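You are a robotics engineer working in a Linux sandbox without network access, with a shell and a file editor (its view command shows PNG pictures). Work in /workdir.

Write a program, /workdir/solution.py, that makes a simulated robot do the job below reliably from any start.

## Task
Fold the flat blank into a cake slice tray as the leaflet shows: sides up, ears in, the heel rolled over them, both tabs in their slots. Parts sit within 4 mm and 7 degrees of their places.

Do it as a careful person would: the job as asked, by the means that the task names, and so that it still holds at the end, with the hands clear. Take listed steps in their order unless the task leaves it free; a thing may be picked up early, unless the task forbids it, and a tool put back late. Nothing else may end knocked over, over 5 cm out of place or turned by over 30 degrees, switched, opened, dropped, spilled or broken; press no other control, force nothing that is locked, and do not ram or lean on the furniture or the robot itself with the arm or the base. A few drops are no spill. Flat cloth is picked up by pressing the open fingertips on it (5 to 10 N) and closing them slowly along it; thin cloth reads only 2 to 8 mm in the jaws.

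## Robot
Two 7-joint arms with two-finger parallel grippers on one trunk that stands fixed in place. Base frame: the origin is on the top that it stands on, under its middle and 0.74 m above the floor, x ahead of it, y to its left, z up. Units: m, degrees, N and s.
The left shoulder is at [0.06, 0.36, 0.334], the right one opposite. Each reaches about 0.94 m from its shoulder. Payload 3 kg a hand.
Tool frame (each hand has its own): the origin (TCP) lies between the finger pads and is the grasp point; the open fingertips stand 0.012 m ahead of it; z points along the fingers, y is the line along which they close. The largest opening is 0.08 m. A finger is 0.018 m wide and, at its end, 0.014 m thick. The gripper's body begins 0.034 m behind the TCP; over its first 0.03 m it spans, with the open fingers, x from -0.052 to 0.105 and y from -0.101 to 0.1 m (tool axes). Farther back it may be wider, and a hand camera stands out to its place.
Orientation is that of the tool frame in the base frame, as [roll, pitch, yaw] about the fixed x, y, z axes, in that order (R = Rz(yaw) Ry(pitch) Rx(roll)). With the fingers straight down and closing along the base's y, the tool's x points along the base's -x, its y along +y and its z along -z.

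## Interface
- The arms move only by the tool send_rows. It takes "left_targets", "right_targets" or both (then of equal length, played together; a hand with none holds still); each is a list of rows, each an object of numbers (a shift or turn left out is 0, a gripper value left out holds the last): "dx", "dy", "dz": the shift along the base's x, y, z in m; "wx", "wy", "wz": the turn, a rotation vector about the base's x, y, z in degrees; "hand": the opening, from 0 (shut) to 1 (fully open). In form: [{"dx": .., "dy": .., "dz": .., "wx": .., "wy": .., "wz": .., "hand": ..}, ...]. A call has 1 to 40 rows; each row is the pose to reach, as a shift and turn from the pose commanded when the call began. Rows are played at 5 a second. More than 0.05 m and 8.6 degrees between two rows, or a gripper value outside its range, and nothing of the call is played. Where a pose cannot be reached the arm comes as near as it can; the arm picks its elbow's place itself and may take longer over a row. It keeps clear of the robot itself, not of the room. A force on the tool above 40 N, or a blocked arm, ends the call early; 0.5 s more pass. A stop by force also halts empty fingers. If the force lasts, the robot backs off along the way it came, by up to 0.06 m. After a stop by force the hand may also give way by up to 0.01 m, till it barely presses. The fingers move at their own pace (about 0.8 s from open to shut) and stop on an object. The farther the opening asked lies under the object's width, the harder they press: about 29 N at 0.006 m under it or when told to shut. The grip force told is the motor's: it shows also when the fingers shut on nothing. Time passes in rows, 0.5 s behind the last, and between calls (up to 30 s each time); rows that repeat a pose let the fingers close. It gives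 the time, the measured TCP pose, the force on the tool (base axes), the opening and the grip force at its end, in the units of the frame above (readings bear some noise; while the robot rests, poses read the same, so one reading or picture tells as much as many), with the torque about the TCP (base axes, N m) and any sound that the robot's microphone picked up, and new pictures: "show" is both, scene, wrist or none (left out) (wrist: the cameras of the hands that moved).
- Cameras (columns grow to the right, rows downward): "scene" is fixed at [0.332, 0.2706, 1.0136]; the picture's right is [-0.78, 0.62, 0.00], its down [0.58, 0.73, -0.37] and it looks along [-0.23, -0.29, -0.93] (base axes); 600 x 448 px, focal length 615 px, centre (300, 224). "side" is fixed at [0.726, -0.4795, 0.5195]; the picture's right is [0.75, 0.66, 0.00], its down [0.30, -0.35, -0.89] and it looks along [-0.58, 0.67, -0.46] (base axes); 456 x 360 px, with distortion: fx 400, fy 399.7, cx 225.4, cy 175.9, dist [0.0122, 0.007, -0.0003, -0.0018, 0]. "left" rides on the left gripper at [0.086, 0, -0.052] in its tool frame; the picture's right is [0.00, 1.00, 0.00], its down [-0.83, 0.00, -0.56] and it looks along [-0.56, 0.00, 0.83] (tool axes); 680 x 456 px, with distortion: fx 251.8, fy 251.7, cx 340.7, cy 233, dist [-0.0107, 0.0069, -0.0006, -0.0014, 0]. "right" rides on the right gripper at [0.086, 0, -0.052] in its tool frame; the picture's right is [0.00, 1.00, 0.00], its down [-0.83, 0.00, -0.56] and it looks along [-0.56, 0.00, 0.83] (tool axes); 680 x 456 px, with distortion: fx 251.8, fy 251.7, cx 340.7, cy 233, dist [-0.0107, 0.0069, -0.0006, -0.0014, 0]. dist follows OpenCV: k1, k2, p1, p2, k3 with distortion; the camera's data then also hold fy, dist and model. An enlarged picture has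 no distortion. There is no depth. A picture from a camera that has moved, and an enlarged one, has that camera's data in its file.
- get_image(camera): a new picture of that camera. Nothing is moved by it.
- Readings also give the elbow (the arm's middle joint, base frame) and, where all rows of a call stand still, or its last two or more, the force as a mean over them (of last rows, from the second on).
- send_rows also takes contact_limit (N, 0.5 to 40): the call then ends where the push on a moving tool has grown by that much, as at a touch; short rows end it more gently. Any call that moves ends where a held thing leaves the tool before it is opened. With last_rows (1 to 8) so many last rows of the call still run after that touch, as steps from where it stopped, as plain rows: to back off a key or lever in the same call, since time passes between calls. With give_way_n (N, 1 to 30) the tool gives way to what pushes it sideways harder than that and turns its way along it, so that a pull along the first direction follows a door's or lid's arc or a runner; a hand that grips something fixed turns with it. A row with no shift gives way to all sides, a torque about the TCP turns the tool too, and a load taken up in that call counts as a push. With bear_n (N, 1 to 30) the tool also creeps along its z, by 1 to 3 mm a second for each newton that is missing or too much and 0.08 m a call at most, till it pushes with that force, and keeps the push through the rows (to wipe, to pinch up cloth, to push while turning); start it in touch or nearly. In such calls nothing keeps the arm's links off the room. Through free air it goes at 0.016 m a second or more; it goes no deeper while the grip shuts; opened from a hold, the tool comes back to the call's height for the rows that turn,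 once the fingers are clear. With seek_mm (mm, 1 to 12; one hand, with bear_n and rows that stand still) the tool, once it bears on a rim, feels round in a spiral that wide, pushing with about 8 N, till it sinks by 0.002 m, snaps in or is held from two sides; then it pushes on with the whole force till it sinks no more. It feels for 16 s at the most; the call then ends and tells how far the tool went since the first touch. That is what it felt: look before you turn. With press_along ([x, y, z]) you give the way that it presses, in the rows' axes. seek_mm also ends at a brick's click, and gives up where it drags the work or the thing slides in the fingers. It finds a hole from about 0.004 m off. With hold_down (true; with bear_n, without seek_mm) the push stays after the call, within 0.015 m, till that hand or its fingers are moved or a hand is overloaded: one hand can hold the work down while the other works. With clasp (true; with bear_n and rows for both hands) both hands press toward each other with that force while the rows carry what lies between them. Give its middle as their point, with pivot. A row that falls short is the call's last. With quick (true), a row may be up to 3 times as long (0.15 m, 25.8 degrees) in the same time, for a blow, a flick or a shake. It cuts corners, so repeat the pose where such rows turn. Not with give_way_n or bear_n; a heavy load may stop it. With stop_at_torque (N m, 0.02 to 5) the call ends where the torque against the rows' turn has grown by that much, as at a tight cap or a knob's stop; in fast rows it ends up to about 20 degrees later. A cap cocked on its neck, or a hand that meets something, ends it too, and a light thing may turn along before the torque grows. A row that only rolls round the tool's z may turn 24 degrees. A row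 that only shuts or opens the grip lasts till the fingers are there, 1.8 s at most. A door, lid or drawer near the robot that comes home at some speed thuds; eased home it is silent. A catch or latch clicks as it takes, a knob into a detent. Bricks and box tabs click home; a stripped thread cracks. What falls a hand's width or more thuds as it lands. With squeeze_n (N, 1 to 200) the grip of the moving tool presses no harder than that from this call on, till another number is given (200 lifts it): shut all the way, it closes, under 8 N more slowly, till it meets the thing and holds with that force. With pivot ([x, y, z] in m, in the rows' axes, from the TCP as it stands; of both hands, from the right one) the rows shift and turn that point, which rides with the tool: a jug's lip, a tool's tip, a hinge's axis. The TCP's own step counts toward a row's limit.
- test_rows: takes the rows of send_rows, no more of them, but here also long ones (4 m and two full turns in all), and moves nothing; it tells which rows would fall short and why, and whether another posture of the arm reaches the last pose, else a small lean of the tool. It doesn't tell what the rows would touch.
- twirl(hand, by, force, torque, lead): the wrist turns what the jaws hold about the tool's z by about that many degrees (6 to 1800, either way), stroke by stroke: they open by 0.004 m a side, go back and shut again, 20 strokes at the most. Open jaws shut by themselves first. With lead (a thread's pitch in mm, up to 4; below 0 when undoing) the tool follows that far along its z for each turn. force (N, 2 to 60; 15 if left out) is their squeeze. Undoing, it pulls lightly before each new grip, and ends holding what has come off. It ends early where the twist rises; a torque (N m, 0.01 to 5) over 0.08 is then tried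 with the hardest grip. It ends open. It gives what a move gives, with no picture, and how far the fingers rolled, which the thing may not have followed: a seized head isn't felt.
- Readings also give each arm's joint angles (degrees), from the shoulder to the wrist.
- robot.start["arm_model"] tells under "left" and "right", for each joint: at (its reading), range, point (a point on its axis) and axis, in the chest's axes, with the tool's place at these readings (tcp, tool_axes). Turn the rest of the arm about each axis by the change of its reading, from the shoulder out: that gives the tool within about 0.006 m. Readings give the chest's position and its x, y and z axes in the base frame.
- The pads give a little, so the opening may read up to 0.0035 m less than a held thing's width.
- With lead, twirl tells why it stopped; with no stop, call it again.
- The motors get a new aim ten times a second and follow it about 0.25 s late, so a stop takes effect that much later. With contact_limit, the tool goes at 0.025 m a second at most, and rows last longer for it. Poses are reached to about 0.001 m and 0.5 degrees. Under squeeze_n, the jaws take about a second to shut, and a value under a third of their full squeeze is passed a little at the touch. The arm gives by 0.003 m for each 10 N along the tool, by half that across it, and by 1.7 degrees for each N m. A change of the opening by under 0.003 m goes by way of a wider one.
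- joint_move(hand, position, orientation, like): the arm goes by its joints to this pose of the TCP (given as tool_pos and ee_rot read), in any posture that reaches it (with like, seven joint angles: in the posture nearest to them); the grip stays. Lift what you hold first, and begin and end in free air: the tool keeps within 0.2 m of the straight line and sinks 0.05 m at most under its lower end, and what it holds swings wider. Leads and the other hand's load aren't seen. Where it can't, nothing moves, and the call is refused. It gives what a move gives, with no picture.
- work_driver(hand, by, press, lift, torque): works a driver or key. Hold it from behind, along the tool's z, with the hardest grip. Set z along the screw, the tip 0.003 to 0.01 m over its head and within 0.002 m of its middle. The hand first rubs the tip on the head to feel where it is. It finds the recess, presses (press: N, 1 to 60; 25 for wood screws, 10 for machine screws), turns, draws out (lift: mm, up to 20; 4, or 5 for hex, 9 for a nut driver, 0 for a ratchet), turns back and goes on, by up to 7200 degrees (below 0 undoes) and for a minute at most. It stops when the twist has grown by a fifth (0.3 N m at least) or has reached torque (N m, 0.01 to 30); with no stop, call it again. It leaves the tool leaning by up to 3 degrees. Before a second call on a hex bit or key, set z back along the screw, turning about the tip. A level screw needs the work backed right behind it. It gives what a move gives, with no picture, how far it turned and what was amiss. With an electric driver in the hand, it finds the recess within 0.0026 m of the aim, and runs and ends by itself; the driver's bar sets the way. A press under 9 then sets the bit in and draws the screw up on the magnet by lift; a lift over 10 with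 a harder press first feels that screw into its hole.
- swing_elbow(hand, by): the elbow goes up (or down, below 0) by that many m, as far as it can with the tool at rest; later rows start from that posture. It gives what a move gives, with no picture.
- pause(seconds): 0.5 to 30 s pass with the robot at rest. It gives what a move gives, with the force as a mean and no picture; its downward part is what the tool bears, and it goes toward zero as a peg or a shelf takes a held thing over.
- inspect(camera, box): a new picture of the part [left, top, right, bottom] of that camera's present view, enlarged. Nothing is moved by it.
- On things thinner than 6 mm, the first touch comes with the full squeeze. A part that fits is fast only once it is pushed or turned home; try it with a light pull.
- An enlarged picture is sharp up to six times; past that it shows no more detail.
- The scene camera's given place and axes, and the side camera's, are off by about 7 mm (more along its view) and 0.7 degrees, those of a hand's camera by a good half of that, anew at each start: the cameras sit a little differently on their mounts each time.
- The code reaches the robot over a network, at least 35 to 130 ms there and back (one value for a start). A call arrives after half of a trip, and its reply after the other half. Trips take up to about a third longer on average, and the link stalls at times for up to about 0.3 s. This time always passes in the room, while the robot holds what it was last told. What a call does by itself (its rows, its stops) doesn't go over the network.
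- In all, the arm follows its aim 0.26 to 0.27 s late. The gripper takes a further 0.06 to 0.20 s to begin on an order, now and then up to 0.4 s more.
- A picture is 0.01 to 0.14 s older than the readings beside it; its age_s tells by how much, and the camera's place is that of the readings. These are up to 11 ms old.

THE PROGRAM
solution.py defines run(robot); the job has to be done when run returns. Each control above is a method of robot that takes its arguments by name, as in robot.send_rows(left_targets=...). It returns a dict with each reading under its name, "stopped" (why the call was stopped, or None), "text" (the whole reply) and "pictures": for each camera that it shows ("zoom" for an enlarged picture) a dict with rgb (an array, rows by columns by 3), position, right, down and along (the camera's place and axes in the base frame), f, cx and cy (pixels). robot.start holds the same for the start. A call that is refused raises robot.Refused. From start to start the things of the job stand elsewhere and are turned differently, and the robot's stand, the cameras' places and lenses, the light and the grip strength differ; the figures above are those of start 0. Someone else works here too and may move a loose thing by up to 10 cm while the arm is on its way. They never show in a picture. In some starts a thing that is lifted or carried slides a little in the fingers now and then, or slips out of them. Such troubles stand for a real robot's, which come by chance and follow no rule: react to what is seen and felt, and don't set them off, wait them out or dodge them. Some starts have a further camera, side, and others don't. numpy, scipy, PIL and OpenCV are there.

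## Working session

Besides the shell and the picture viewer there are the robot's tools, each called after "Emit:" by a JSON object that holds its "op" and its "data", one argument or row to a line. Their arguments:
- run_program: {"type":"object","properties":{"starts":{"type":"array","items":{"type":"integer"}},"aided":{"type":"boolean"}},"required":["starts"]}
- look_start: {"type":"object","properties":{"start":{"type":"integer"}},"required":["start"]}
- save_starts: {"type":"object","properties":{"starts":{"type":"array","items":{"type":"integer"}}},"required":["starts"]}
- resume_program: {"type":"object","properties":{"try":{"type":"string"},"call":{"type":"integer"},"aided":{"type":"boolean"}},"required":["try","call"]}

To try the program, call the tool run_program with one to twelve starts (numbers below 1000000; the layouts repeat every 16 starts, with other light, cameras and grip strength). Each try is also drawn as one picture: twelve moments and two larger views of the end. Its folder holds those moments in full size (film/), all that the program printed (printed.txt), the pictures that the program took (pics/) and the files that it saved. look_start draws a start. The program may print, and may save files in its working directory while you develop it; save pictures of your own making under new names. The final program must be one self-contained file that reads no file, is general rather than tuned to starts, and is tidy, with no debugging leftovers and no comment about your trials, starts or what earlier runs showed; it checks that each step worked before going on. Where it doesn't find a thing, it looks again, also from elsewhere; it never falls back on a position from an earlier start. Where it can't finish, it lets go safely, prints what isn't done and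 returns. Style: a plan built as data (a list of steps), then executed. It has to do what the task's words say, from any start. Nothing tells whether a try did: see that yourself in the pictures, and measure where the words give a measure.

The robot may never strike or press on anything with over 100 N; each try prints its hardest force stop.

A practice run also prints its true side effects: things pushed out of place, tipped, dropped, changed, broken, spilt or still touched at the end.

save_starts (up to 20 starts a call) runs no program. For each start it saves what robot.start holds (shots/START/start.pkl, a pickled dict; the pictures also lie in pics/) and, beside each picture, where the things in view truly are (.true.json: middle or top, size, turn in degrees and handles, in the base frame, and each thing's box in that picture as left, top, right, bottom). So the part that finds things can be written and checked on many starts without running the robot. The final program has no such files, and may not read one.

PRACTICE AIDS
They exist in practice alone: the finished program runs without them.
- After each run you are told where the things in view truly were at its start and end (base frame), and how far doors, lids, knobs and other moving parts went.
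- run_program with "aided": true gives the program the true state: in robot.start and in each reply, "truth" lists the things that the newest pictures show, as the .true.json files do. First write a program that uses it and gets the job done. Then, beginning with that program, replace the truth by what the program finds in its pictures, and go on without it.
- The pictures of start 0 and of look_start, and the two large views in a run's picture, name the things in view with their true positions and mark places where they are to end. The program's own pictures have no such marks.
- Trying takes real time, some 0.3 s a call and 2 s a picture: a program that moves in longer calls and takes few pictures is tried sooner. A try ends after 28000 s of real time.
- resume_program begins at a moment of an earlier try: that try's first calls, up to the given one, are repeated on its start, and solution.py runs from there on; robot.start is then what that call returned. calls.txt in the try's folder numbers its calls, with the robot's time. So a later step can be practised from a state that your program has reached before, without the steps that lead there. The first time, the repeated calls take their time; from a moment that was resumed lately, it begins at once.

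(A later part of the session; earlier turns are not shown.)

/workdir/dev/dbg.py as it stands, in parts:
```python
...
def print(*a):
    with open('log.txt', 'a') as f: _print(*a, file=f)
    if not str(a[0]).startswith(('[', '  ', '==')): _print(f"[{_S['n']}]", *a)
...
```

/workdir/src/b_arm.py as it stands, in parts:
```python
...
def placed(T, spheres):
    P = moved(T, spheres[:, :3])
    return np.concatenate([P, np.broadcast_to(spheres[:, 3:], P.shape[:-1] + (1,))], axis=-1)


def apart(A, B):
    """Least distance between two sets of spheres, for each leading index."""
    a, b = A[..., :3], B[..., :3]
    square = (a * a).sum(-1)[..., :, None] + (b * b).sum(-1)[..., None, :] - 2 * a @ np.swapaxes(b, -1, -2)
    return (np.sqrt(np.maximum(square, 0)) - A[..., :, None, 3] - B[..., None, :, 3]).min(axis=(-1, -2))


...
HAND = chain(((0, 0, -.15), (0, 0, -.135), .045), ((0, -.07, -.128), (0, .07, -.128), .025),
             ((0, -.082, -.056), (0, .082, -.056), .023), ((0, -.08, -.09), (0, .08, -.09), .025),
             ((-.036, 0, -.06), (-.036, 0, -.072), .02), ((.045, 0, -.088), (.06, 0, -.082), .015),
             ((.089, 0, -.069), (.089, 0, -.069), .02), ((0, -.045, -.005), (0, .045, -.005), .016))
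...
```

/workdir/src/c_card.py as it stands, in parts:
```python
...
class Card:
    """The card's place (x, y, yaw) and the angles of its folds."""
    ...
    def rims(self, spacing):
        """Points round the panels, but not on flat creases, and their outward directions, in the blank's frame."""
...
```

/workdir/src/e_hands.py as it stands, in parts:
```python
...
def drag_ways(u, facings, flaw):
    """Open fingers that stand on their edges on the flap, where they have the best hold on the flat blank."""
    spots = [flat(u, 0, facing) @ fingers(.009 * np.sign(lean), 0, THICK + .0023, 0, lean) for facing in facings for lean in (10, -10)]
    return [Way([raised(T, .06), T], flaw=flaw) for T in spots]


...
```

```bash
cd /workdir; grep " fit " runs/058_start3/log.txt | cut -c1-230 | head -70
```

```text
[23] fit 0.2519 -0.0647 158.0 moved [ 4.57 -1.869] -0.7 folds [0 0 0 0 0 0 0] agree 7.70 [ 0 1280 1608 992 1180 960 80 1600] stray 0.00 doubt 0.1 0.1 0.2 | err -0.7 -0.4 -0.0 true [0 0 0 0 0 0 0]
[23] fit 0.2519 -0.0647 158.0 moved [-0.006 -0.001] -0.0 folds [0 0 0 0 0 0 0] agree 6.21 [ 0 1156 1472 720 1048 796 56 964] stray 0.00 doubt 0.1 0.1 0.0 | err -0.7 -0.4 -0.0 true [0 0 0 0 0 0 0]
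[27] fit 0.2514 -0.0651 158.0 moved [0.3 0.572] 0.0 folds [0 0 0 0 0 0 0] agree 0.60 [ 0 16 16 128 128 120 8 180] stray 0.00 doubt 0.3 0.2 0.2 | err -0.4 0.2 -0.0 true [0 0 0 0 0 0 0]
[35] fit 0.2828 -0.2405 129.4 moved [ 0.087 -2.306] -0.5 folds [0 0 0 0 0 0 0] agree 0.61 [ 0 16 24 132 128 116 8 188] stray 0.00 doubt 0.2 0.3 0.2 | err -0.8 0.3 -0.6 true [0 0 0 0 0 0 0]
[43] fit 0.2830 -0.2407 129.6 moved [-0.278 -0.093] 0.3 folds [0 0 0 0 0 0 0] agree 1.46 [ 0 472 240 236 148 184 12 172] stray 0.00 doubt 0.1 0.1 0.1 | err -1.1 0.6 -0.4 true [0 0 0 0 0 0 0]
[51] fit 0.2833 -0.2407 129.7 moved [-0.192 -0.227] 0.1 folds [0 0 0 0 0 0 0] agree 1.15 [ 0 340 236 140 80 136 12 204] stray 0.00 doubt 0.1 0.1 0.1 | err -1.3 0.6 -0.3 true [0 0 0 0 0 0 0]
[62] fit 0.2834 -0.2402 129.3 moved [ 0.302 -0.32 ] -0.4 folds [22 0 0 0 0 0 0] agree 0.81 [ 0 144 132 84 92 164 8 188] stray 0.00 doubt 0.1 0.1 0.1 | err -0.4 0.4 0.3 true [23 0 0 0 0 0 0]
[62] fit 0.2835 -0.2404 129.3 moved [ 0.085 -0.333] -0.4 folds [19 0 0 0 0 0 0] agree 0.70 [ 0 20 188 76 56 160 8 188] stray 0.00 doubt 0.2 0.2 0.1 | err -0.6 0.3 0.3 true [23 0 0 0 0 0 0]
[62] fit 0.2834 -0.2402 129.3 moved [ 0.295 -0.319] -0.4 folds [22 0 0 0 0 0 0] agree 0.82 [ 0 144 140 84 92 164 8 188] stray 0.00 doubt 0.1 0.1 0.1 | err -0.4 0.4 0.3 true [23 0 0 0 0 0 0]
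[62] fit 0.2834 -0.2402 129.3 moved [ 0.302 -0.32 ] -0.4 folds [22 0 0 0 0 0 0] agree 0.84 [ 0 144 148 88 92 168 8 188] stray 0.00 doubt 0.1 0.1 0.1 | err -0.4 0.4 0.3 true [23 0 0 0 0 0 0]
[62] fit 0.2834 -0.2402 129.3 moved [ 0.28 -0.323] -0.4 folds [49 0 0 0 0 0 0] agree 0.68 [ 0 8 156 60 92 164 8 188] stray 0.00 doubt 0.1 0.2 0.1 | err -0.4 0.4 0.3 true [23 0 0 0 0 0 0]
[69] fit 0.2834 -0.2405 129.3 moved [-0.149 0.178] -0.0 folds [58 0 0 0 0 0 0] agree 1.08 [ 0 164 240 112 168 200 12 188] stray 0.00 doubt 0.2 0.1 0.1 | err -0.5 0.5 0.3 true [59 0 0 0 0 0 0]
[69] fit 0.2835 -0.2405 129.3 moved [-0.316 0.119] -0.0 folds [32 0 0 0 0 0 0] agree 0.93 [ 0 4 244 76 168 208 12 220] stray 0.05 doubt 0.2 0.2 0.1 | err -0.7 0.5 0.3 true [59 0 0 0 0 0 0]
[69] fit 0.2834 -0.2405 129.3 moved [-0.265 0.18 ] -0.1 folds [38 0 0 0 0 0 0] agree 0.93 [ 0 4 244 80 172 200 12 220] stray 0.04 doubt 0.2 0.2 0.1 | err -0.7 0.5 0.3 true [59 0 0 0 0 0 0]
[69] fit 0.2835 -0.2405 129.3 moved [-0.265 0.135] -0.0 folds [53 0 0 0 0 0 0] agree 0.99 [ 0 20 244 116 172 204 12 220] stray 0.03 doubt 0.2 0.2 0.1 | err -0.7 0.5 0.3 true [59 0 0 0 0 0 0]
[69] fit 0.2834 -0.2405 129.3 moved [-0.149 0.178] -0.0 folds [58 0 0 0 0 0 0] agree 1.08 [ 0 164 240 112 168 200 12 188] stray 0.00 doubt 0.2 0.1 0.1 | err -0.5 0.5 0.3 true [59 0 0 0 0 0 0]
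[76] fit 0.2835 -0.2410 129.7 moved [-0.461 0.244] 0.4 folds [56 0 0 0 0 0 0] agree 0.91 [ 0 144 304 116 4 68 12 264] stray 0.00 doubt 0.2 0.2 0.1 | err -1.0 1.3 0.7 true [59 0 0 0 0 0 0]
[84] fit 0.2837 -0.2402 129.9 moved [ 0.426 -0.635] 0.3 folds [57 0 0 0 0 0 0] agree 0.64 [ 0 184 288 28 0 68 0 68] stray 0.00 doubt 0.2 0.2 0.1 | err -0.6 1.1 0.9 true [59 0 0 0 0 0 0]
[97] fit 0.2830 -0.2390 130.1 moved [ 1.333 -0.275] 0.1 folds [57 24 0 0 0 0 0] agree 0.41 [ 0 48 128 56 40 76 0 60] stray 0.00 doubt 0.2 0.2 0.1 | err 0.1 0.2 0.1 true [59 23 0 0 0 0 0]
[97] fit 0.2841 -0.2394 129.4 moved [ 0.403 -0.87 ] -0.5 folds [ 55 -13 0 0 0 0 0] agree 0.37 [ 0 32 8 44 84 116 4 80] stray 0.06 doubt 0.2 0.2 0.2 | err -0.8 -1.4 -0.6 true [59 23 0 0 0 0 0]
[97] fit 0.2830 -0.2390 130.1 moved [ 1.354 -0.26 ] 0.1 folds [58 24 0 0 0 0 0] agree 0.42 [ 0 52 124 56 40 84 0 60] stray 0.00 doubt 0.2 0.2 0.1 | err 0.2 0.3 0.1 true [59 23 0 0 0 0 0]
[97] fit 0.2832 -0.2387 130.0 moved [ 1.506 -0.656] 0.1 folds [58 41 0 0 0 0 0] agree 0.30 [ 0 52 12 68 16 92 0 64] stray 0.00 doubt 0.2 0.2 0.2 | err 0.3 -0.2 0.0 true [59 23 0 0 0 0 0]
[97] fit 0.2836 -0.2391 129.7 moved [ 0.89 -0.699] -0.2 folds [56 23 0 0 0 0 0] agree 0.35 [ 0 32 64 52 40 96 0 68] stray 0.00 doubt 0.3 0.2 0.2 | err -0.3 -0.7 -0.3 true [59 23 0 0 0 0 0]
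[104] fit 0.2836 -0.2402 129.7 moved [-1.23 0.311] -0.4 folds [55 60 0 0 0 0 0] agree 0.88 [ 0 220 128 148 44 76 8 252] stray 0.00 doubt 0.2 0.2 0.1 | err -0.3 -0.7 -0.3 true [59 59 0 0 0 0 0]
[104] fit 0.2843 -0.2413 129.5 moved [-2.593 0.496] -0.6 folds [54 17 0 0 0 0 0] agree 0.72 [ 0 212 8 112 40 56 8 284] stray 0.06 doubt 0.2 0.2 0.1 | err -1.7 -0.8 -0.5 true [59 59 0 0 0 0 0]
[104] fit 0.2843 -0.2413 129.5 moved [-2.549 0.515] -0.6 folds [54 18 0 0 0 0 0] agree 0.68 [ 0 188 8 112 36 56 8 272] stray 0.06 doubt 0.2 0.2 0.1 | err -1.7 -0.8 -0.5 true [59 59 0 0 0 0 0]
[104] fit 0.2838 -0.2404 129.6 moved [-1.513 0.26 ] -0.5 folds [54 53 0 0 0 0 0] agree 0.74 [ 0 204 8 148 36 68 8 264] stray 0.04 doubt 0.2 0.2 0.1 | err -0.6 -0.9 -0.4 true [59 59 0 0 0 0 0]
[104] fit 0.2836 -0.2402 129.7 moved [-1.23 0.311] -0.4 folds [55 60 0 0 0 0 0] agree 0.88 [ 0 220 128 148 44 76 8 252] stray 0.00 doubt 0.2 0.2 0.1 | err -0.3 -0.7 -0.3 true [59 59 0 0 0 0 0]
[107] fit 0.2829 -0.2412 129.5 moved [-0.326 1.156] -0.2 folds [57 59 0 0 0 0 0] agree 0.57 [ 0 228 228 0 24 0 0 92] stray 0.00 doubt 0.7 0.6 0.1 | err -0.7 0.2 -0.5 true [59 59 0 0 0 0 0]
[116] fit 0.3027 -0.0085 100.3 moved [1.982 1.037] 0.2 folds [90 90 0 0 0 0 0] agree 0.48 [ 0 76 32 72 60 80 8 152] stray 0.01 doubt 0.1 0.3 0.1 | err -1.4 0.2 0.3 true [92 90 0 0 0 0 0]
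[124] fit 0.3030 -0.0099 99.4 moved [-1.416 -0.035] -1.0 folds [90 90 0 0 0 0 0] agree 0.44 [ 0 60 24 64 48 88 8 152] stray 0.00 doubt 0.1 0.3 0.1 | err -0.6 0.3 0.4 true [92 90 0 0 0 0 0]
[130] fit 0.3062 -0.0102 100.6 moved [-0.735 -3.082] 1.2 folds [90 90 90 0 0 0 0] agree 0.42 [ 0 96 28 0 44 96 8 148] stray 0.00 doubt 0.2 0.3 0.1 | err -1.1 0.1 0.6 true [ 92 90 116 0 0 0 0]
[130] fit 0.3060 -0.0100 100.6 moved [-0.59 -2.974] 1.2 folds [90 90 0 0 0 0 0] agree 0.39 [ 0 80 28 0 48 68 8 160] stray 0.04 doubt 0.2 0.3 0.1 | err -1.0 0.2 0.6 true [ 92 90 116 0 0 0 0]
[130] fit 0.3061 -0.0101 100.6 moved [-0.625 -3.045] 1.2 folds [90 90 31 0 0 0 0] agree 0.41 [ 0 68 28 0 44 104 8 156] stray 0.00 doubt 0.2 0.3 0.1 | err -1.0 0.2 0.6 true [ 92 90 116 0 0 0 0]
[130] fit 0.3062 -0.0102 100.6 moved [-0.735 -3.082] 1.2 folds [90 90 60 0 0 0 0] agree 0.42 [ 0 96 28 0 44 96 8 148] stray 0.00 doubt 0.2 0.3 0.1 | err -1.1 0.1 0.6 true [ 92 90 116 0 0 0 0]
[130] fit 0.3062 -0.0102 100.6 moved [-0.735 -3.082] 1.2 folds [90 90 90 0 0 0 0] agree 0.42 [ 0 96 28 0 44 96 8 148] stray 0.00 doubt 0.2 0.3 0.1 | err -1.1 0.1 0.6 true [ 92 90 116 0 0 0 0]
[132] fit 0.3061 -0.0102 100.6 moved [0.015 0.069] -0.0 folds [90 89 90 0 0 0 0] agree 0.41 [ 0 72 28 0 48 100 8 152] stray 0.00 doubt 0.2 0.3 0.1 | err -1.1 0.2 0.6 true [ 92 90 116 0 0 0 0]
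[138] fit 0.3035 -0.0102 99.7 moved [0.431 2.575] -0.9 folds [90 89 90 90 0 0 0] agree 0.40 [ 0 52 28 0 40 120 8 152] stray 0.01 doubt 0.2 0.3 0.1 | err -0.9 0.4 0.7 true [ 92 90 115 85 0 0 0]
[138] fit 0.3034 -0.0099 99.7 moved [0.705 2.655] -0.9 folds [90 89 90 0 0 0 0] agree 0.36 [ 0 52 24 0 0 104 8 172] stray 0.05 doubt 0.2 0.4 0.1 | err -0.6 0.4 0.7 true [ 92 90 115 85 0 0 0]
[138] fit 0.3033 -0.0098 99.6 moved [0.843 2.714] -1.0 folds [90 89 90 30 0 0 0] agree 0.34 [ 0 44 24 0 0 80 8 180] stray 0.04 doubt 0.2 0.4 0.1 | err -0.5 0.4 0.6 true [ 92 90 115 85 0 0 0]
[138] fit 0.3034 -0.0099 99.6 moved [0.795 2.627] -0.9 folds [90 89 90 60 0 0 0] agree 0.36 [ 0 64 24 0 0 96 8 172] stray 0.04 doubt 0.2 0.4 0.1 | err -0.5 0.4 0.6 true [ 92 90 115 85 0 0 0]
[138] fit 0.3035 -0.0103 99.7 moved [0.377 2.566] -0.9 folds [90 89 90 90 0 0 0] agree 0.40 [ 0 52 28 0 40 120 8 152] stray 0.00 doubt 0.2 0.3 0.1 | err -1.0 0.3 0.7 true [ 92 90 115 85 0 0 0]
[149] fit 0.3258 0.0472 99.0 moved [-2.885 -0.856] -0.8 folds [54 63 86 90 0 0 0] agree 0.90 [ 0 248 192 72 40 168 12 164] stray 0.09 doubt 0.2 0.3 0.1 | err 0.2 -3.3 -0.0 true [59 59 87 85 1 0 0]
[149] fit 0.3258 0.0468 99.0 moved [2.944 0.327] 0.3 folds [54 62 86 90 0 0 0] agree 0.93 [ 0 224 208 88 40 172 12 188] stray 0.10 doubt 0.2 0.4 0.1 | err -0.2 -3.1 0.0 true [59 59 87 85 1 0 0]
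[149] fit 0.3258 0.0472 99.0 moved [3.285 0.27 ] 0.3 folds [54 62 87 0 0 0 0] agree 0.87 [ 0 232 188 80 0 156 12 204] stray 0.11 doubt 0.2 0.4 0.1 | err 0.1 -3.2 -0.0 true [59 59 87 85 1 0 0]
[149] fit 0.3258 0.0472 99.0 moved [3.337 0.281] 0.3 folds [55 63 85 30 0 0 0] agree 0.86 [ 0 244 188 88 0 132 12 192] stray 0.11 doubt 0.2 0.4 0.1 | err 0.2 -3.2 -0.0 true [59 59 87 85 1 0 0]
[149] fit 0.3258 0.0470 99.0 moved [3.113 0.285] 0.3 folds [54 62 86 63 0 0 0] agree 0.88 [ 0 232 192 84 4 148 12 212] stray 0.11 doubt 0.2 0.4 0.1 | err -0.1 -3.1 0.0 true [59 59 87 85 1 0 0]
[149] fit 0.3258 0.0469 99.0 moved [3.043 0.274] 0.3 folds [54 62 86 90 0 0 0] agree 0.95 [ 0 232 204 84 40 168 12 208] stray 0.10 doubt 0.2 0.3 0.1 | err -0.1 -3.1 0.0 true [59 59 87 85 1 0 0]
[149] fit 0.3258 0.0472 98.9 moved [ 0.444 -5.386] 0.3 folds [54 63 87 90 0 0 0] agree 0.90 [ 0 248 192 76 40 164 12 172] stray 0.09 doubt 0.2 0.3 0.1 | err 0.2 -3.3 -0.1 true [59 59 87 85 1 0 0]
[149] fit 0.3258 0.0470 99.0 moved [ 0.253 -5.353] 0.3 folds [55 62 85 0 0 0 0] agree 0.86 [ 0 228 192 88 0 148 12 192] stray 0.11 doubt 0.2 0.4 0.1 | err -0.0 -3.1 0.0 true [59 59 87 85 1 0 0]
[149] fit 0.3257 0.0472 99.0 moved [ 0.461 -5.327] 0.3 folds [55 62 85 30 0 0 0] agree 0.84 [ 0 252 188 84 0 136 12 164] stray 0.11 doubt 0.2 0.4 0.1 | err 0.2 -3.1 0.0 true [59 59 87 85 1 0 0]
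[149] fit 0.3258 0.0472 99.0 moved [ 0.472 -5.358] 0.3 folds [54 63 87 64 0 0 0] agree 0.85 [ 0 244 200 76 4 148 12 164] stray 0.11 doubt 0.2 0.4 0.1 | err 0.2 -3.2 -0.0 true [59 59 87 85 1 0 0]
[149] fit 0.3258 0.0472 99.0 moved [ 0.375 -5.375] 0.3 folds [54 63 86 91 0 0 0] agree 0.92 [ 0 240 192 84 40 172 12 184] stray 0.10 doubt 0.2 0.3 0.1 | err 0.1 -3.2 -0.0 true [59 59 87 85 1 0 0]
[153] fit 0.3258 0.0466 99.1 moved [-3.489 -0.781] -0.7 folds [54 62 87 90 0 0 0] agree 0.91 [ 0 228 180 76 36 164 12 212] stray 0.10 doubt 0.2 0.3 0.1 | err -0.4 -3.0 0.1 true [59 59 87 85 1 0 0]
[153] fit 0.3259 0.0467 99.1 moved [-3.428 -0.833] -0.7 folds [54 62 84 0 0 0 0] agree 0.87 [ 0 220 200 88 0 140 12 212] stray 0.12 doubt 0.2 0.4 0.1 | err -0.4 -3.0 0.1 true [59 59 87 85 1 0 0]
[153] fit 0.3258 0.0466 99.1 moved [-3.488 -0.775] -0.7 folds [55 62 84 30 0 0 0] agree 0.79 [ 0 220 180 80 0 124 12 172] stray 0.11 doubt 0.2 0.4 0.1 | err -0.4 -3.0 0.1 true [59 59 87 85 1 0 0]
[153] fit 0.3259 0.0468 99.1 moved [-3.35 -0.842] -0.7 folds [54 62 87 60 0 0 0] agree 0.88 [ 0 228 204 80 0 144 12 212] stray 0.11 doubt 0.2 0.4 0.1 | err -0.3 -3.0 0.1 true [59 59 87 85 1 0 0]
[153] fit 0.3259 0.0467 99.1 moved [-3.452 -0.803] -0.7 folds [54 62 85 90 0 0 0] agree 0.91 [ 0 220 200 92 36 164 12 184] stray 0.10 doubt 0.2 0.4 0.1 | err -0.4 -3.0 0.1 true [59 59 87 85 1 0 0]
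[153] fit 0.3259 0.0467 99.1 moved [-0.074 -5.383] 0.4 folds [54 62 87 90 0 0 0] agree 0.91 [ 0 220 196 76 36 156 12 212] stray 0.10 doubt 0.2 0.4 0.1 | err -0.4 -3.0 0.1 true [59 59 87 85 1 0 0]
[153] fit 0.3259 0.0467 99.1 moved [-0.093 -5.377] 0.4 folds [54 62 84 0 0 0 0] agree 0.87 [ 0 220 200 84 0 148 12 208] stray 0.12 doubt 0.2 0.4 0.1 | err -0.4 -3.0 0.1 true [59 59 87 85 1 0 0]
[153] fit 0.3258 0.0467 99.1 moved [-0.068 -5.356] 0.4 folds [54 62 84 30 0 0 0] agree 0.84 [ 0 228 180 92 0 116 12 208] stray 0.11 doubt 0.2 0.4 0.1 | err -0.4 -3.0 0.1 true [59 59 87 85 1 0 0]
[153] fit 0.3258 0.0468 99.1 moved [ 0.055 -5.34 ] 0.4 folds [55 62 87 73 0 0 0] agree 0.87 [ 0 228 184 80 0 152 12 216] stray 0.11 doubt 0.2 0.4 0.1 | err -0.2 -3.0 0.1 true [59 59 87 85 1 0 0]
[153] fit 0.3258 0.0466 99.1 moved [-0.215 -5.299] 0.4 folds [55 62 84 90 0 0 0] agree 0.88 [ 0 216 180 80 36 156 12 204] stray 0.10 doubt 0.2 0.3 0.1 | err -0.5 -2.9 0.1 true [59 59 87 85 1 0 0]
[153] fit 0.3258 0.0467 99.0 moved [0.882 1.242] -0.3 folds [54 62 84 90 0 0 0] agree 0.92 [ 0 232 188 88 40 172 8 188] stray 0.10 doubt 0.2 0.3 0.1 | err -0.3 -3.1 0.0 true [59 59 87 85 1 0 0]
[153] fit 0.3259 0.0467 99.1 moved [0.875 1.185] -0.3 folds [54 62 84 0 0 0 0] agree 0.88 [ 0 224 204 88 0 156 12 200] stray 0.12 doubt 0.2 0.4 0.1 | err -0.3 -3.1 0.1 true [59 59 87 85 1 0 0]
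[153] fit 0.3258 0.0468 99.1 moved [0.903 1.234] -0.3 folds [54 62 87 30 0 0 0] agree 0.87 [ 0 236 204 80 0 132 12 208] stray 0.11 doubt 0.2 0.4 0.1 | err -0.3 -3.0 0.1 true [59 59 87 85 1 0 0]
[153] fit 0.3259 0.0467 99.1 moved [0.857 1.212] -0.2 folds [55 62 87 60 0 0 0] agree 0.87 [ 0 220 200 80 0 148 12 212] stray 0.11 doubt 0.2 0.4 0.1 | err -0.3 -3.0 0.1 true [59 59 87 85 1 0 0]
[153] fit 0.3258 0.0467 99.0 moved [0.791 1.257] -0.3 folds [54 62 85 91 0 0 0] agree 0.90 [ 0 228 192 84 40 172 8 180] stray 0.10 doubt 0.2 0.3 0.1 | err -0.4 -3.0 0.0 true [59 59 87 85 1 0 0]
[162] fit 0.3233 0.0458 99.3 moved [-3.906 1.854] -0.5 folds [59 57 91 84 0 0 0] agree 0.83 [ 0 276 176 56 16 136 8 164] stray 0.00 doubt 0.3 0.3 0.2 | err -0.9 -0.1 0.3 true [59 59 87 85 1 0 0]
[162] fit 0.3234 0.0457 99.3 moved [-3.945 1.807] -0.5 folds [59 57 91 0 0 0 0] agree 0.82 [ 0 268 192 56 0 132 8 164] stray 0.03 doubt 0.3 0.3 0.2 | err -0.9 -0.1 0.3 true [59 59 87 85 1 0 0]
```

```bash
cd /workdir; grep -v " fit " runs/058_start3/log.txt | sed -n '/turn the left ear/,/raise the heel/p' | cut -c1-170; for s in 0 1 3 5; do echo == $s; grep -A14 "p .* [56]\.[0-9] F" runs/058_start$s/log.txt | grep "g 0\.[0-9]/" | head -24| cut -c1-120; done
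```

```text
== [104] turn the left ear in t 271
[104] setup ears of 1: ease 2 merit -17 [ 0.284 -0.24 ] 130 tip left -90 way 1 [[49, 12, 26, 146, -13, 24, 37], [-31, 15, 54, 150, 151, -25, 10]] t 271
[104] setup ears of 30133: ease 11 merit 7 [0.305 0.01 ] 100 tip left 90 way 0 [[83, 13, -55, 151, -154, -23, 104], [83, 5, -31, 156, 8, 20, 35]] t 299
[104] leg left way 0/1 steps 16/16 to [ 0.305 -0.01 ] 100 q [49, 12, 26, 146, -13, 24, 37]
  [105] send r n3 p -8.4 17.2 88.4 F 0.9 0.6 0.6 g 80.0/0
  [106] join l n0 p 200.3 0.1 89.5 F -0.3 0.5 -0.1 g 0.0/19 q [49, 12, 26, 145, -14, 24, 37] dq 0
  [108] send l n4 p 200.2 -0.5 19.5 F 0.1 -0.3 0.5 g 79.8/0
  [109] send l n5 p 164.3 -0.1 20.5 F 0.6 -0.9 -0.1 g 79.8/0
  [110] send l n5 p 164.2 -0.0 20.3 F -1.0 1.0 0.7 g 18.6/9
  [111] send l n32 p 308.0 -243.4 20.4 F -0.9 0.3 0.0 g 18.3/11
[111] setup ears of 1: ease 7 merit 4 [ 0.304 -0.01 ] 100 tip left 90 way 0 [[31, 13, 0, 167, -51, 0, 2], [102, 4, -51, 158, 10, 19, 31]] t 324
  [112] join r n0 p -98.7 -6.1 93.5 F -0.5 0.7 -0.7 g 80.0/0 q [84, 7, -55, 157, -98, -7, -21] dq 4
  [113] join r n0 p -64.0 -49.6 105.3 F -0.1 0.6 -0.4 g 80.0/0 q [90, 6, -50, 157, -48, 6, 9] dq 4
  [114] join r n0 p -59.8 0.4 89.6 F -0.4 -0.6 0.1 g 80.0/0 q [92, 4, -42, 159, 8, 19, 33] dq 10
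  [117] send l n1 p 163.0 -2.0 20.0 F -1.5 3.8 12.0 g 18.2/12
  [118] send l n1 p 163.4 -2.0 18.6 F 2.1 1.3 17.0 g 18.3/12
  [119] send l n1 p 163.4 -3.0 16.6 F 3.4 2.3 13.4 g 17.6/10
  [120] send l n1 p 163.0 -3.4 15.2 F 4.5 -0.6 16.4 g 17.8/11
  [121] send l n1 p 162.9 -3.7 14.3 F 2.8 0.5 15.3 g 17.5/10
  [122] send l n1 p 162.7 -3.7 14.2 F 1.5 -0.6 22.9 g 17.5/10
  [125] send r n6 p -65.8 81.1 42.0 F -0.5 0.6 0.4 g 80.0/0
  [126] send r n39 p -73.6 37.3 42.9 F 0.1 0.3 0.2 g 80.0/0
  [127] send r n2 p -72.2 37.3 89.6 F 0.4 -0.7 -0.5 g 80.0/0
  [128] send r n2 p -60.6 0.2 90.3 F 0.1 -0.8 0.3 g 80.0/0
== [130] turn the right ear in t 356
  [133] send r n6 p -67.2 -81.6 40.5 F -1.0 -0.2 0.6 g 80.0/0
  [134] send r n39 p -71.8 -36.6 44.0 F 0.0 0.2 0.2 g 80.0/0
  [135] send r n2 p -72.5 -37.5 88.5 F -0.5 -0.3 0.2 g 80.0/0
  [136] send r n2 p -58.9 0.9 90.7 F 0.2 0.7 -0.4 g 80.0/0
== [138] raise the heel wall t 374
== 0
  [68] send r n3 p 179.4 82.3 5.4 F 0.1 0.1 0.3 g 0.0/23
  [69] send r n1 p 180.9 81.1 1.2 F -0.0 -0.9 0.6 g 0.0/22
  [70] send r n1 p 181.7 81.8 1.5 F 0.5 -0.5 -0.1 g 0.0/22
  [71] send r n1 p 181.6 81.7 0.3 F 0.5 0.6 0.3 g 0.0/23
  [72] send r n6 bear p 179.8 77.1 0.6 F 1.7 3.1 -0.3 g 0.0/23
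  [73] send r n22 bear p 177.9 70.6 27.0 F 1.2 3.0 -0.1 g 0.0/22
  [74] send r n22 bear p 172.1 52.7 49.3 F 3.1 2.0 1.7 g 0.0/22
  [75] send r n4 p 174.2 62.5 52.7 F 0.5 1.0 -0.5 g 0.0/23
  [76] send r n3 p 181.5 84.5 50.2 F 0.3 -0.5 0.4 g 0.0/23
  [79] send r n5 p 179.8 79.0 7.6 F 0.2 0.3 0.5 g 0.0/22
  [101] send r n3 p 179.9 -81.9 6.8 F -0.2 -0.5 0.8 g 0.0/23
  [102] send r n1 p 180.3 -81.5 0.7 F 0.5 -0.7 0.2 g 0.0/23
  [103] send r n6 bear p 178.5 -76.5 0.7 F 0.5 -3.8 0.8 g 0.0/23
  [104] send r n22 bear p 175.6 -68.4 27.3 F 0.1 0.6 0.3 g 0.0/23
  [105] send r n22 bear p 163.9 -30.9 35.8 F 0.2 0.2 0.2 g 0.0/23
  [106] send r n4 p 167.2 -42.4 39.9 F -0.0 -1.3 0.6 g 0.0/22
  [107] send r n6 p 182.1 -84.1 50.3 F 1.1 0.5 -0.6 g 0.0/23
  [111] send r n2 p 181.6 -88.7 89.8 F 0.3 1.1 -0.1 g 0.0/23
  [126] send r n1 p 180.1 -81.4 91.0 F -0.1 0.3 -0.2 g 0.0/22
  [129] send r n1 p 181.2 -80.9 74.2 F -0.3 -0.4 -0.7 g 0.0/22
  [130] send r n3 p 178.8 -81.1 4.5 F -0.0 -0.3 -0.1 g 0.0/23
  [131] send r n1 p 180.3 -81.7 2.0 F -0.2 -1.0 -0.5 g 0.0/23
  [132] send r n1 p 180.5 -81.8 1.2 F -0.0 -0.4 0.2 g 0.0/23
  [133] send r n1 p 180.5 -81.7 1.3 F 0.0 -0.5 0.1 g 0.0/23
== 1
  [93] send l n3 p 181.0 -79.5 5.8 F -0.0 -0.4 0.2 g 0.3/24
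  [94] send l n1 p 180.3 -82.6 2.5 F 1.4 1.2 -0.8 g 0.3/24
  [95] send l n1 p 180.1 -83.9 0.4 F -0.5 0.4 0.0 g 0.3/25
  [96] send l n6 bear p 177.2 -77.2 0.5 F 1.3 -4.8 0.2 g 0.3/24
  [97] send l n22 bear p 176.3 -70.9 26.7 F 1.8 -3.5 0.1 g 0.3/24
  [98] send l n22 bear p 170.3 -53.1 49.6 F 1.7 -2.2 -0.1 g 0.3/24
  [99] send l n4 p 173.8 -63.4 53.3 F -0.4 -0.1 -0.3 g 0.3/24
  [100] send l n3 p 180.9 -83.9 49.4 F 0.0 -0.1 0.0 g 0.3/24
  [103] send l n5 p 178.9 -78.8 9.1 F -0.2 0.8 0.1 g 0.3/24
  [104] send l n39 p 152.9 -1.9 41.7 F 1.3 -0.6 0.3 g 0.3/24
== 3
  [86] send l n3 p 181.4 -80.9 5.1 F -0.4 -0.2 -0.5 g 0.0/18
  [87] send l n1 p 179.0 -81.7 1.3 F 0.2 -0.7 0.3 g 0.0/19
  [88] send l n1 p 178.2 -80.6 0.1 F -0.8 -0.1 0.7 g 0.0/19
  [89] send l n1 p 178.3 -80.9 1.6 F -0.3 -0.0 0.7 g 0.0/19
  [90] send l n1 p 178.3 -81.0 0.4 F 1.2 -0.5 -0.1 g 0.0/19
  [91] send l n6 bear p 177.3 -78.7 0.5 F 3.6 -4.6 2.1 g 0.0/19
  [92] send l n22 bear p 175.8 -72.5 26.5 F 2.8 -2.6 -0.7 g 0.0/19
  [93] send l n22 bear p 169.6 -55.0 49.1 F 0.6 -1.4 0.9 g 0.0/18
  [94] send l n4 p 172.6 -65.8 53.4 F 0.5 -0.4 0.2 g 0.0/19
  [95] send l n3 p 181.8 -84.1 49.0 F -0.7 -0.5 -0.5 g 0.0/18
== 5
  [74] send r n3 p 179.1 80.7 6.2 F 1.8 -0.4 0.7 g 0.1/28
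  [75] send r n1 p 180.8 81.3 0.6 F -1.0 0.3 0.5 g 0.1/28
  [76] send r n6 bear p 179.8 78.0 1.0 F 2.5 3.8 1.1 g 0.1/28
  [77] send r n22 bear p 178.0 71.7 26.7 F 3.2 2.4 -0.6 g 0.1/28
  [78] send r n22 bear p 165.6 35.1 37.1 F 0.5 -0.7 -0.8 g 0.1/28
  [79] send r n4 p 169.8 46.3 41.6 F -0.1 0.0 0.2 g 0.1/28
  [80] send r n6 p 181.1 84.0 50.1 F -0.4 -0.1 0.5 g 0.1/28
  [84] send r n2 p 182.7 84.7 89.3 F 0.6 0.2 -0.5 g 0.1/28
  [99] send r n1 p 179.6 81.7 89.5 F 0.3 0.5 0.8 g 0.1/28
  [102] send r n1 p 181.1 82.3 74.9 F -0.3 0.4 0.9 g 0.1/28
  [103] send r n3 p 179.5 80.5 6.3 F -0.9 0.4 0.3 g 0.1/28
  [104] send r n1 p 180.0 81.4 1.3 F -0.6 0.7 -0.4 g 0.1/28
  [105] send r n1 p 180.1 81.5 1.3 F 0.5 -0.1 0.0 g 0.1/28
  [106] send r n1 p 179.9 80.8 0.1 F 0.9 0.2 0.3 g 0.1/28
  [107] send r n1 p 179.9 80.8 0.1 F -0.1 -0.1 1.0 g 0.1/28
  [108] send r n1 p 179.9 80.8 0.1 F 1.0 0.1 -0.1 g 0.1/29
  [109] send r n1 p 180.0 80.8 1.2 F 1.3 0.2 0.0 g 0.1/28
  [110] send r n6 bear p 178.5 77.3 1.2 F -0.0 3.3 1.0 g 0.1/28
  [111] send r n22 bear p 175.9 68.3 27.3 F 1.7 1.8 0.3 g 0.1/28
  [112] send r n22 bear p 169.1 47.2 47.6 F 1.8 1.1 1.0 g 0.1/28
  [113] send r n4 p 172.3 58.7 51.3 F -1.0 -0.2 -0.2 g 0.1/28
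  [114] send r n4 p 181.9 84.1 50.0 F 0.2 0.6 0.5 g 0.1/28
  [140] send r n3 p 181.9 -81.3 5.2 F -0.4 -1.5 0.0 g 0.1/28
  [141] send r n1 p 179.3 -81.8 1.7 F 0.9 -0.4 -0.1 g 0.1/28
```

```bash
cd /workdir; cat dev/study.py | head -40; cat > /tmp/t1.py <<'E'
exec(open('/workdir/dev/v.py').read());exec(open('/workdir/src/e_hands.py').read())
body=HAND[HAND[:,2]<-.02]
for folds in [(57,0,0,0),(57,57,0,0),(62,62,0,0),(57,57,87,87)]:
    c=Card([0,0,0],folds+(0,0,0));P=c.rims(.004)[0];P=P[P[:,2]>.006];D=np.c_[P,np.zeros(len(P))]
    print(folds)
    for u in (-.05,-.059,-.066,-.07):
      print(u,[(f,l,round(1000*apart(placed(w.poses[-1],body),D))) for w,(f,l) in zip(drag_ways(u,(90,-90,0,180),0),itertools.product((90,-90,0,180),(10,-10)))])
E
python3 /tmp/t1.py
```

```text
import os
os.environ['OMP_NUM_THREADS']=os.environ['OPENBLAS_NUM_THREADS']='1'
exec(open('/workdir/src/a_geometry.py').read());exec(open('/workdir/src/b_arm.py').read())
import pickle,time,json,sys
np.set_printoptions(precision=3,suppress=True,linewidth=200)
def start(n): return pickle.load(open(f'/workdir/shots/{n}/start.pkl','rb'))
BEHIND={0:(-.11,-.03,174,.36),8:(-.07,0.01,180,.41),10:(-.10,.05,176,.355),15:(-.065,.04,179,.36)}
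REAR={2:-.155,5:-.105,14:-.12,9:-.08}
def truth(n):
    th=json.load(open(f'/workdir/shots/{n}/pics/000_scene.true.json'))['things']
    t=th[0];B=flat(*t['centre'][:2],t['yaw']+90)@pose([-.0875,0,0])
    if n in BEHIND: x,y,a,e=BEHIND[n];return B,flat(x,y,a),(-.3,e)
    t=[t for t in th if t['name']=='leaflet'][0]
    return B,flat(*t['centre'][:2],t['yaw']+90)@pose([-.0965,0,0]),(REAR.get(n,-.055),.55)
def world(n):
    S=start(n);A={h:Arm(S['arm_model'][h],np.array(S['chest position']),h) for h in HANDS};B,L,tb=truth(n)
    r=Room(A);r.leaflet=L;r.table=list(tb);return A,r,B
TIP=.0122;HA=17.3
def hand(u,v,z,facing,roll=0):
    """facing: bearing of the camera side"""
    R=rot(Z,facing)@rot(X,180+roll);return pose(np.array([u,v,z])-R[:,2]*TIP,R)
def tracks(room,h,G,keys,need=.004,lim=3):
    arm=room.arms[h];T=G[:,None]@np.array(keys)[None]
    ok=np.flatnonzero(room.clear(placed(T,HAND)).min(1)>need)
    if not len(ok): return np.zeros(0,int),np.zeros((0,len(keys),7)),np.zeros(0)
    own,q=arm.postures(T[ok,0]);own=ok[own];Q=np.zeros((len(q),0,7));score=np.full(len(q),1.)
    for k in range(len(keys)):
        p,there=arm.solve(q,T[own,k]);m=arm.margin(p);good=there&(m>lim)&(np.abs(p-q).max(1)<1.2)
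        own,q,Q,score,m=own[good],p[good],Q[good],score[good],m[good]
        c=room.clear(arm.spheres(q),h) if len(q) else np.zeros(0);good=c>need
        score=np.minimum(score,np.minimum(c,m/600))
        own,q,Q,score=own[good],q[good],np.concatenate([Q,q[:,None]],1)[good],score[good]
    return own,Q,score
def best(own,score,n):
    b=np.zeros(n);np.maximum.at(b,own,score);return b
(57, 0, 0, 0)
-0.05 [(90, 10, 42), (90, -10, 13), (-90, 10, 45), (-90, -10, 57), (0, 10, 16), (0, -10, 13), (180, 10, 13), (180, -10, 16)]
-0.059 [(90, 10, 46), (90, -10, 18), (-90, 10, 47), (-90, -10, 59), (0, 10, 21), (0, -10, 17), (180, 10, 17), (180, -10, 21)]
-0.066 [(90, 10, 49), (90, -10, 23), (-90, 10, 50), (-90, -10, 62), (0, 10, 26), (0, -10, 22), (180, 10, 22), (180, -10, 26)]
-0.07 [(90, 10, 51), (90, -10, 26), (-90, 10, 51), (-90, -10, 63), (0, 10, 29), (0, -10, 25), (180, 10, 25), (180, -10, 29)]
(57, 57, 0, 0)
-0.05 [(90, 10, 42), (90, -10, 13), (-90, 10, 42), (-90, -10, 13), (0, 10, 16), (0, -10, 13), (180, 10, 13), (180, -10, 16)]
-0.059 [(90, 10, 46), (90, -10, 18), (-90, 10, 46), (-90, -10, 18), (0, 10, 21), (0, -10, 17), (180, 10, 17), (180, -10, 21)]
-0.066 [(90, 10, 49), (90, -10, 23), (-90, 10, 49), (-90, -10, 23), (0, 10, 26), (0, -10, 22), (180, 10, 22), (180, -10, 26)]
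-0.07 [(90, 10, 51), (90, -10, 26), (-90, 10, 51), (-90, -10, 26), (0, 10, 29), (0, -10, 25), (180, 10, 25), (180, -10, 29)]
(62, 62, 0, 0)
-0.05 [(90, 10, 39), (90, -10, 10), (-90, 10, 39), (-90, -10, 10), (0, 10, 12), (0, -10, 10), (180, 10, 10), (180, -10, 12)]
-0.059 [(90, 10, 43), (90, -10, 16), (-90, 10, 43), (-90, -10, 16), (0, 10, 18), (0, -10, 14), (180, 10, 14), (180, -10, 18)]
-0.066 [(90, 10, 46), (90, -10, 21), (-90, 10, 46), (-90, -10, 21), (0, 10, 23), (0, -10, 19), (180, 10, 19), (180, -10, 23)]
-0.07 [(90, 10, 48), (90, -10, 24), (-90, 10, 48), (-90, -10, 24), (0, 10, 26), (0, -10, 22), (180, 10, 22), (180, -10, 26)]
(57, 57, 87, 87)
-0.05 [(90, 10, 15), (90, -10, 15), (-90, 10, 15), (-90, -10, 15), (0, 10, 26), (0, -10, 20), (180, 10, 19), (180, -10, 26)]
-0.059 [(90, 10, 16), (90, -10, 16), (-90, 10, 16), (-90, -10, 16), (0, 10, 34), (0, -10, 29), (180, 10, 21), (180, -10, 30)]
-0.066 [(90, 10, 15), (90, -10, 15), (-90, 10, 15), (-90, -10, 15), (0, 10, 40), (0, -10, 32), (180, 10, 23), (180, -10, 33)]
-0.07 [(90, 10, 15), (90, -10, 15), (-90, 10, 15), (-90, -10, 15), (0, 10, 38), (0, -10, 29), (180, 10, 25), (180, -10, 36)]
```

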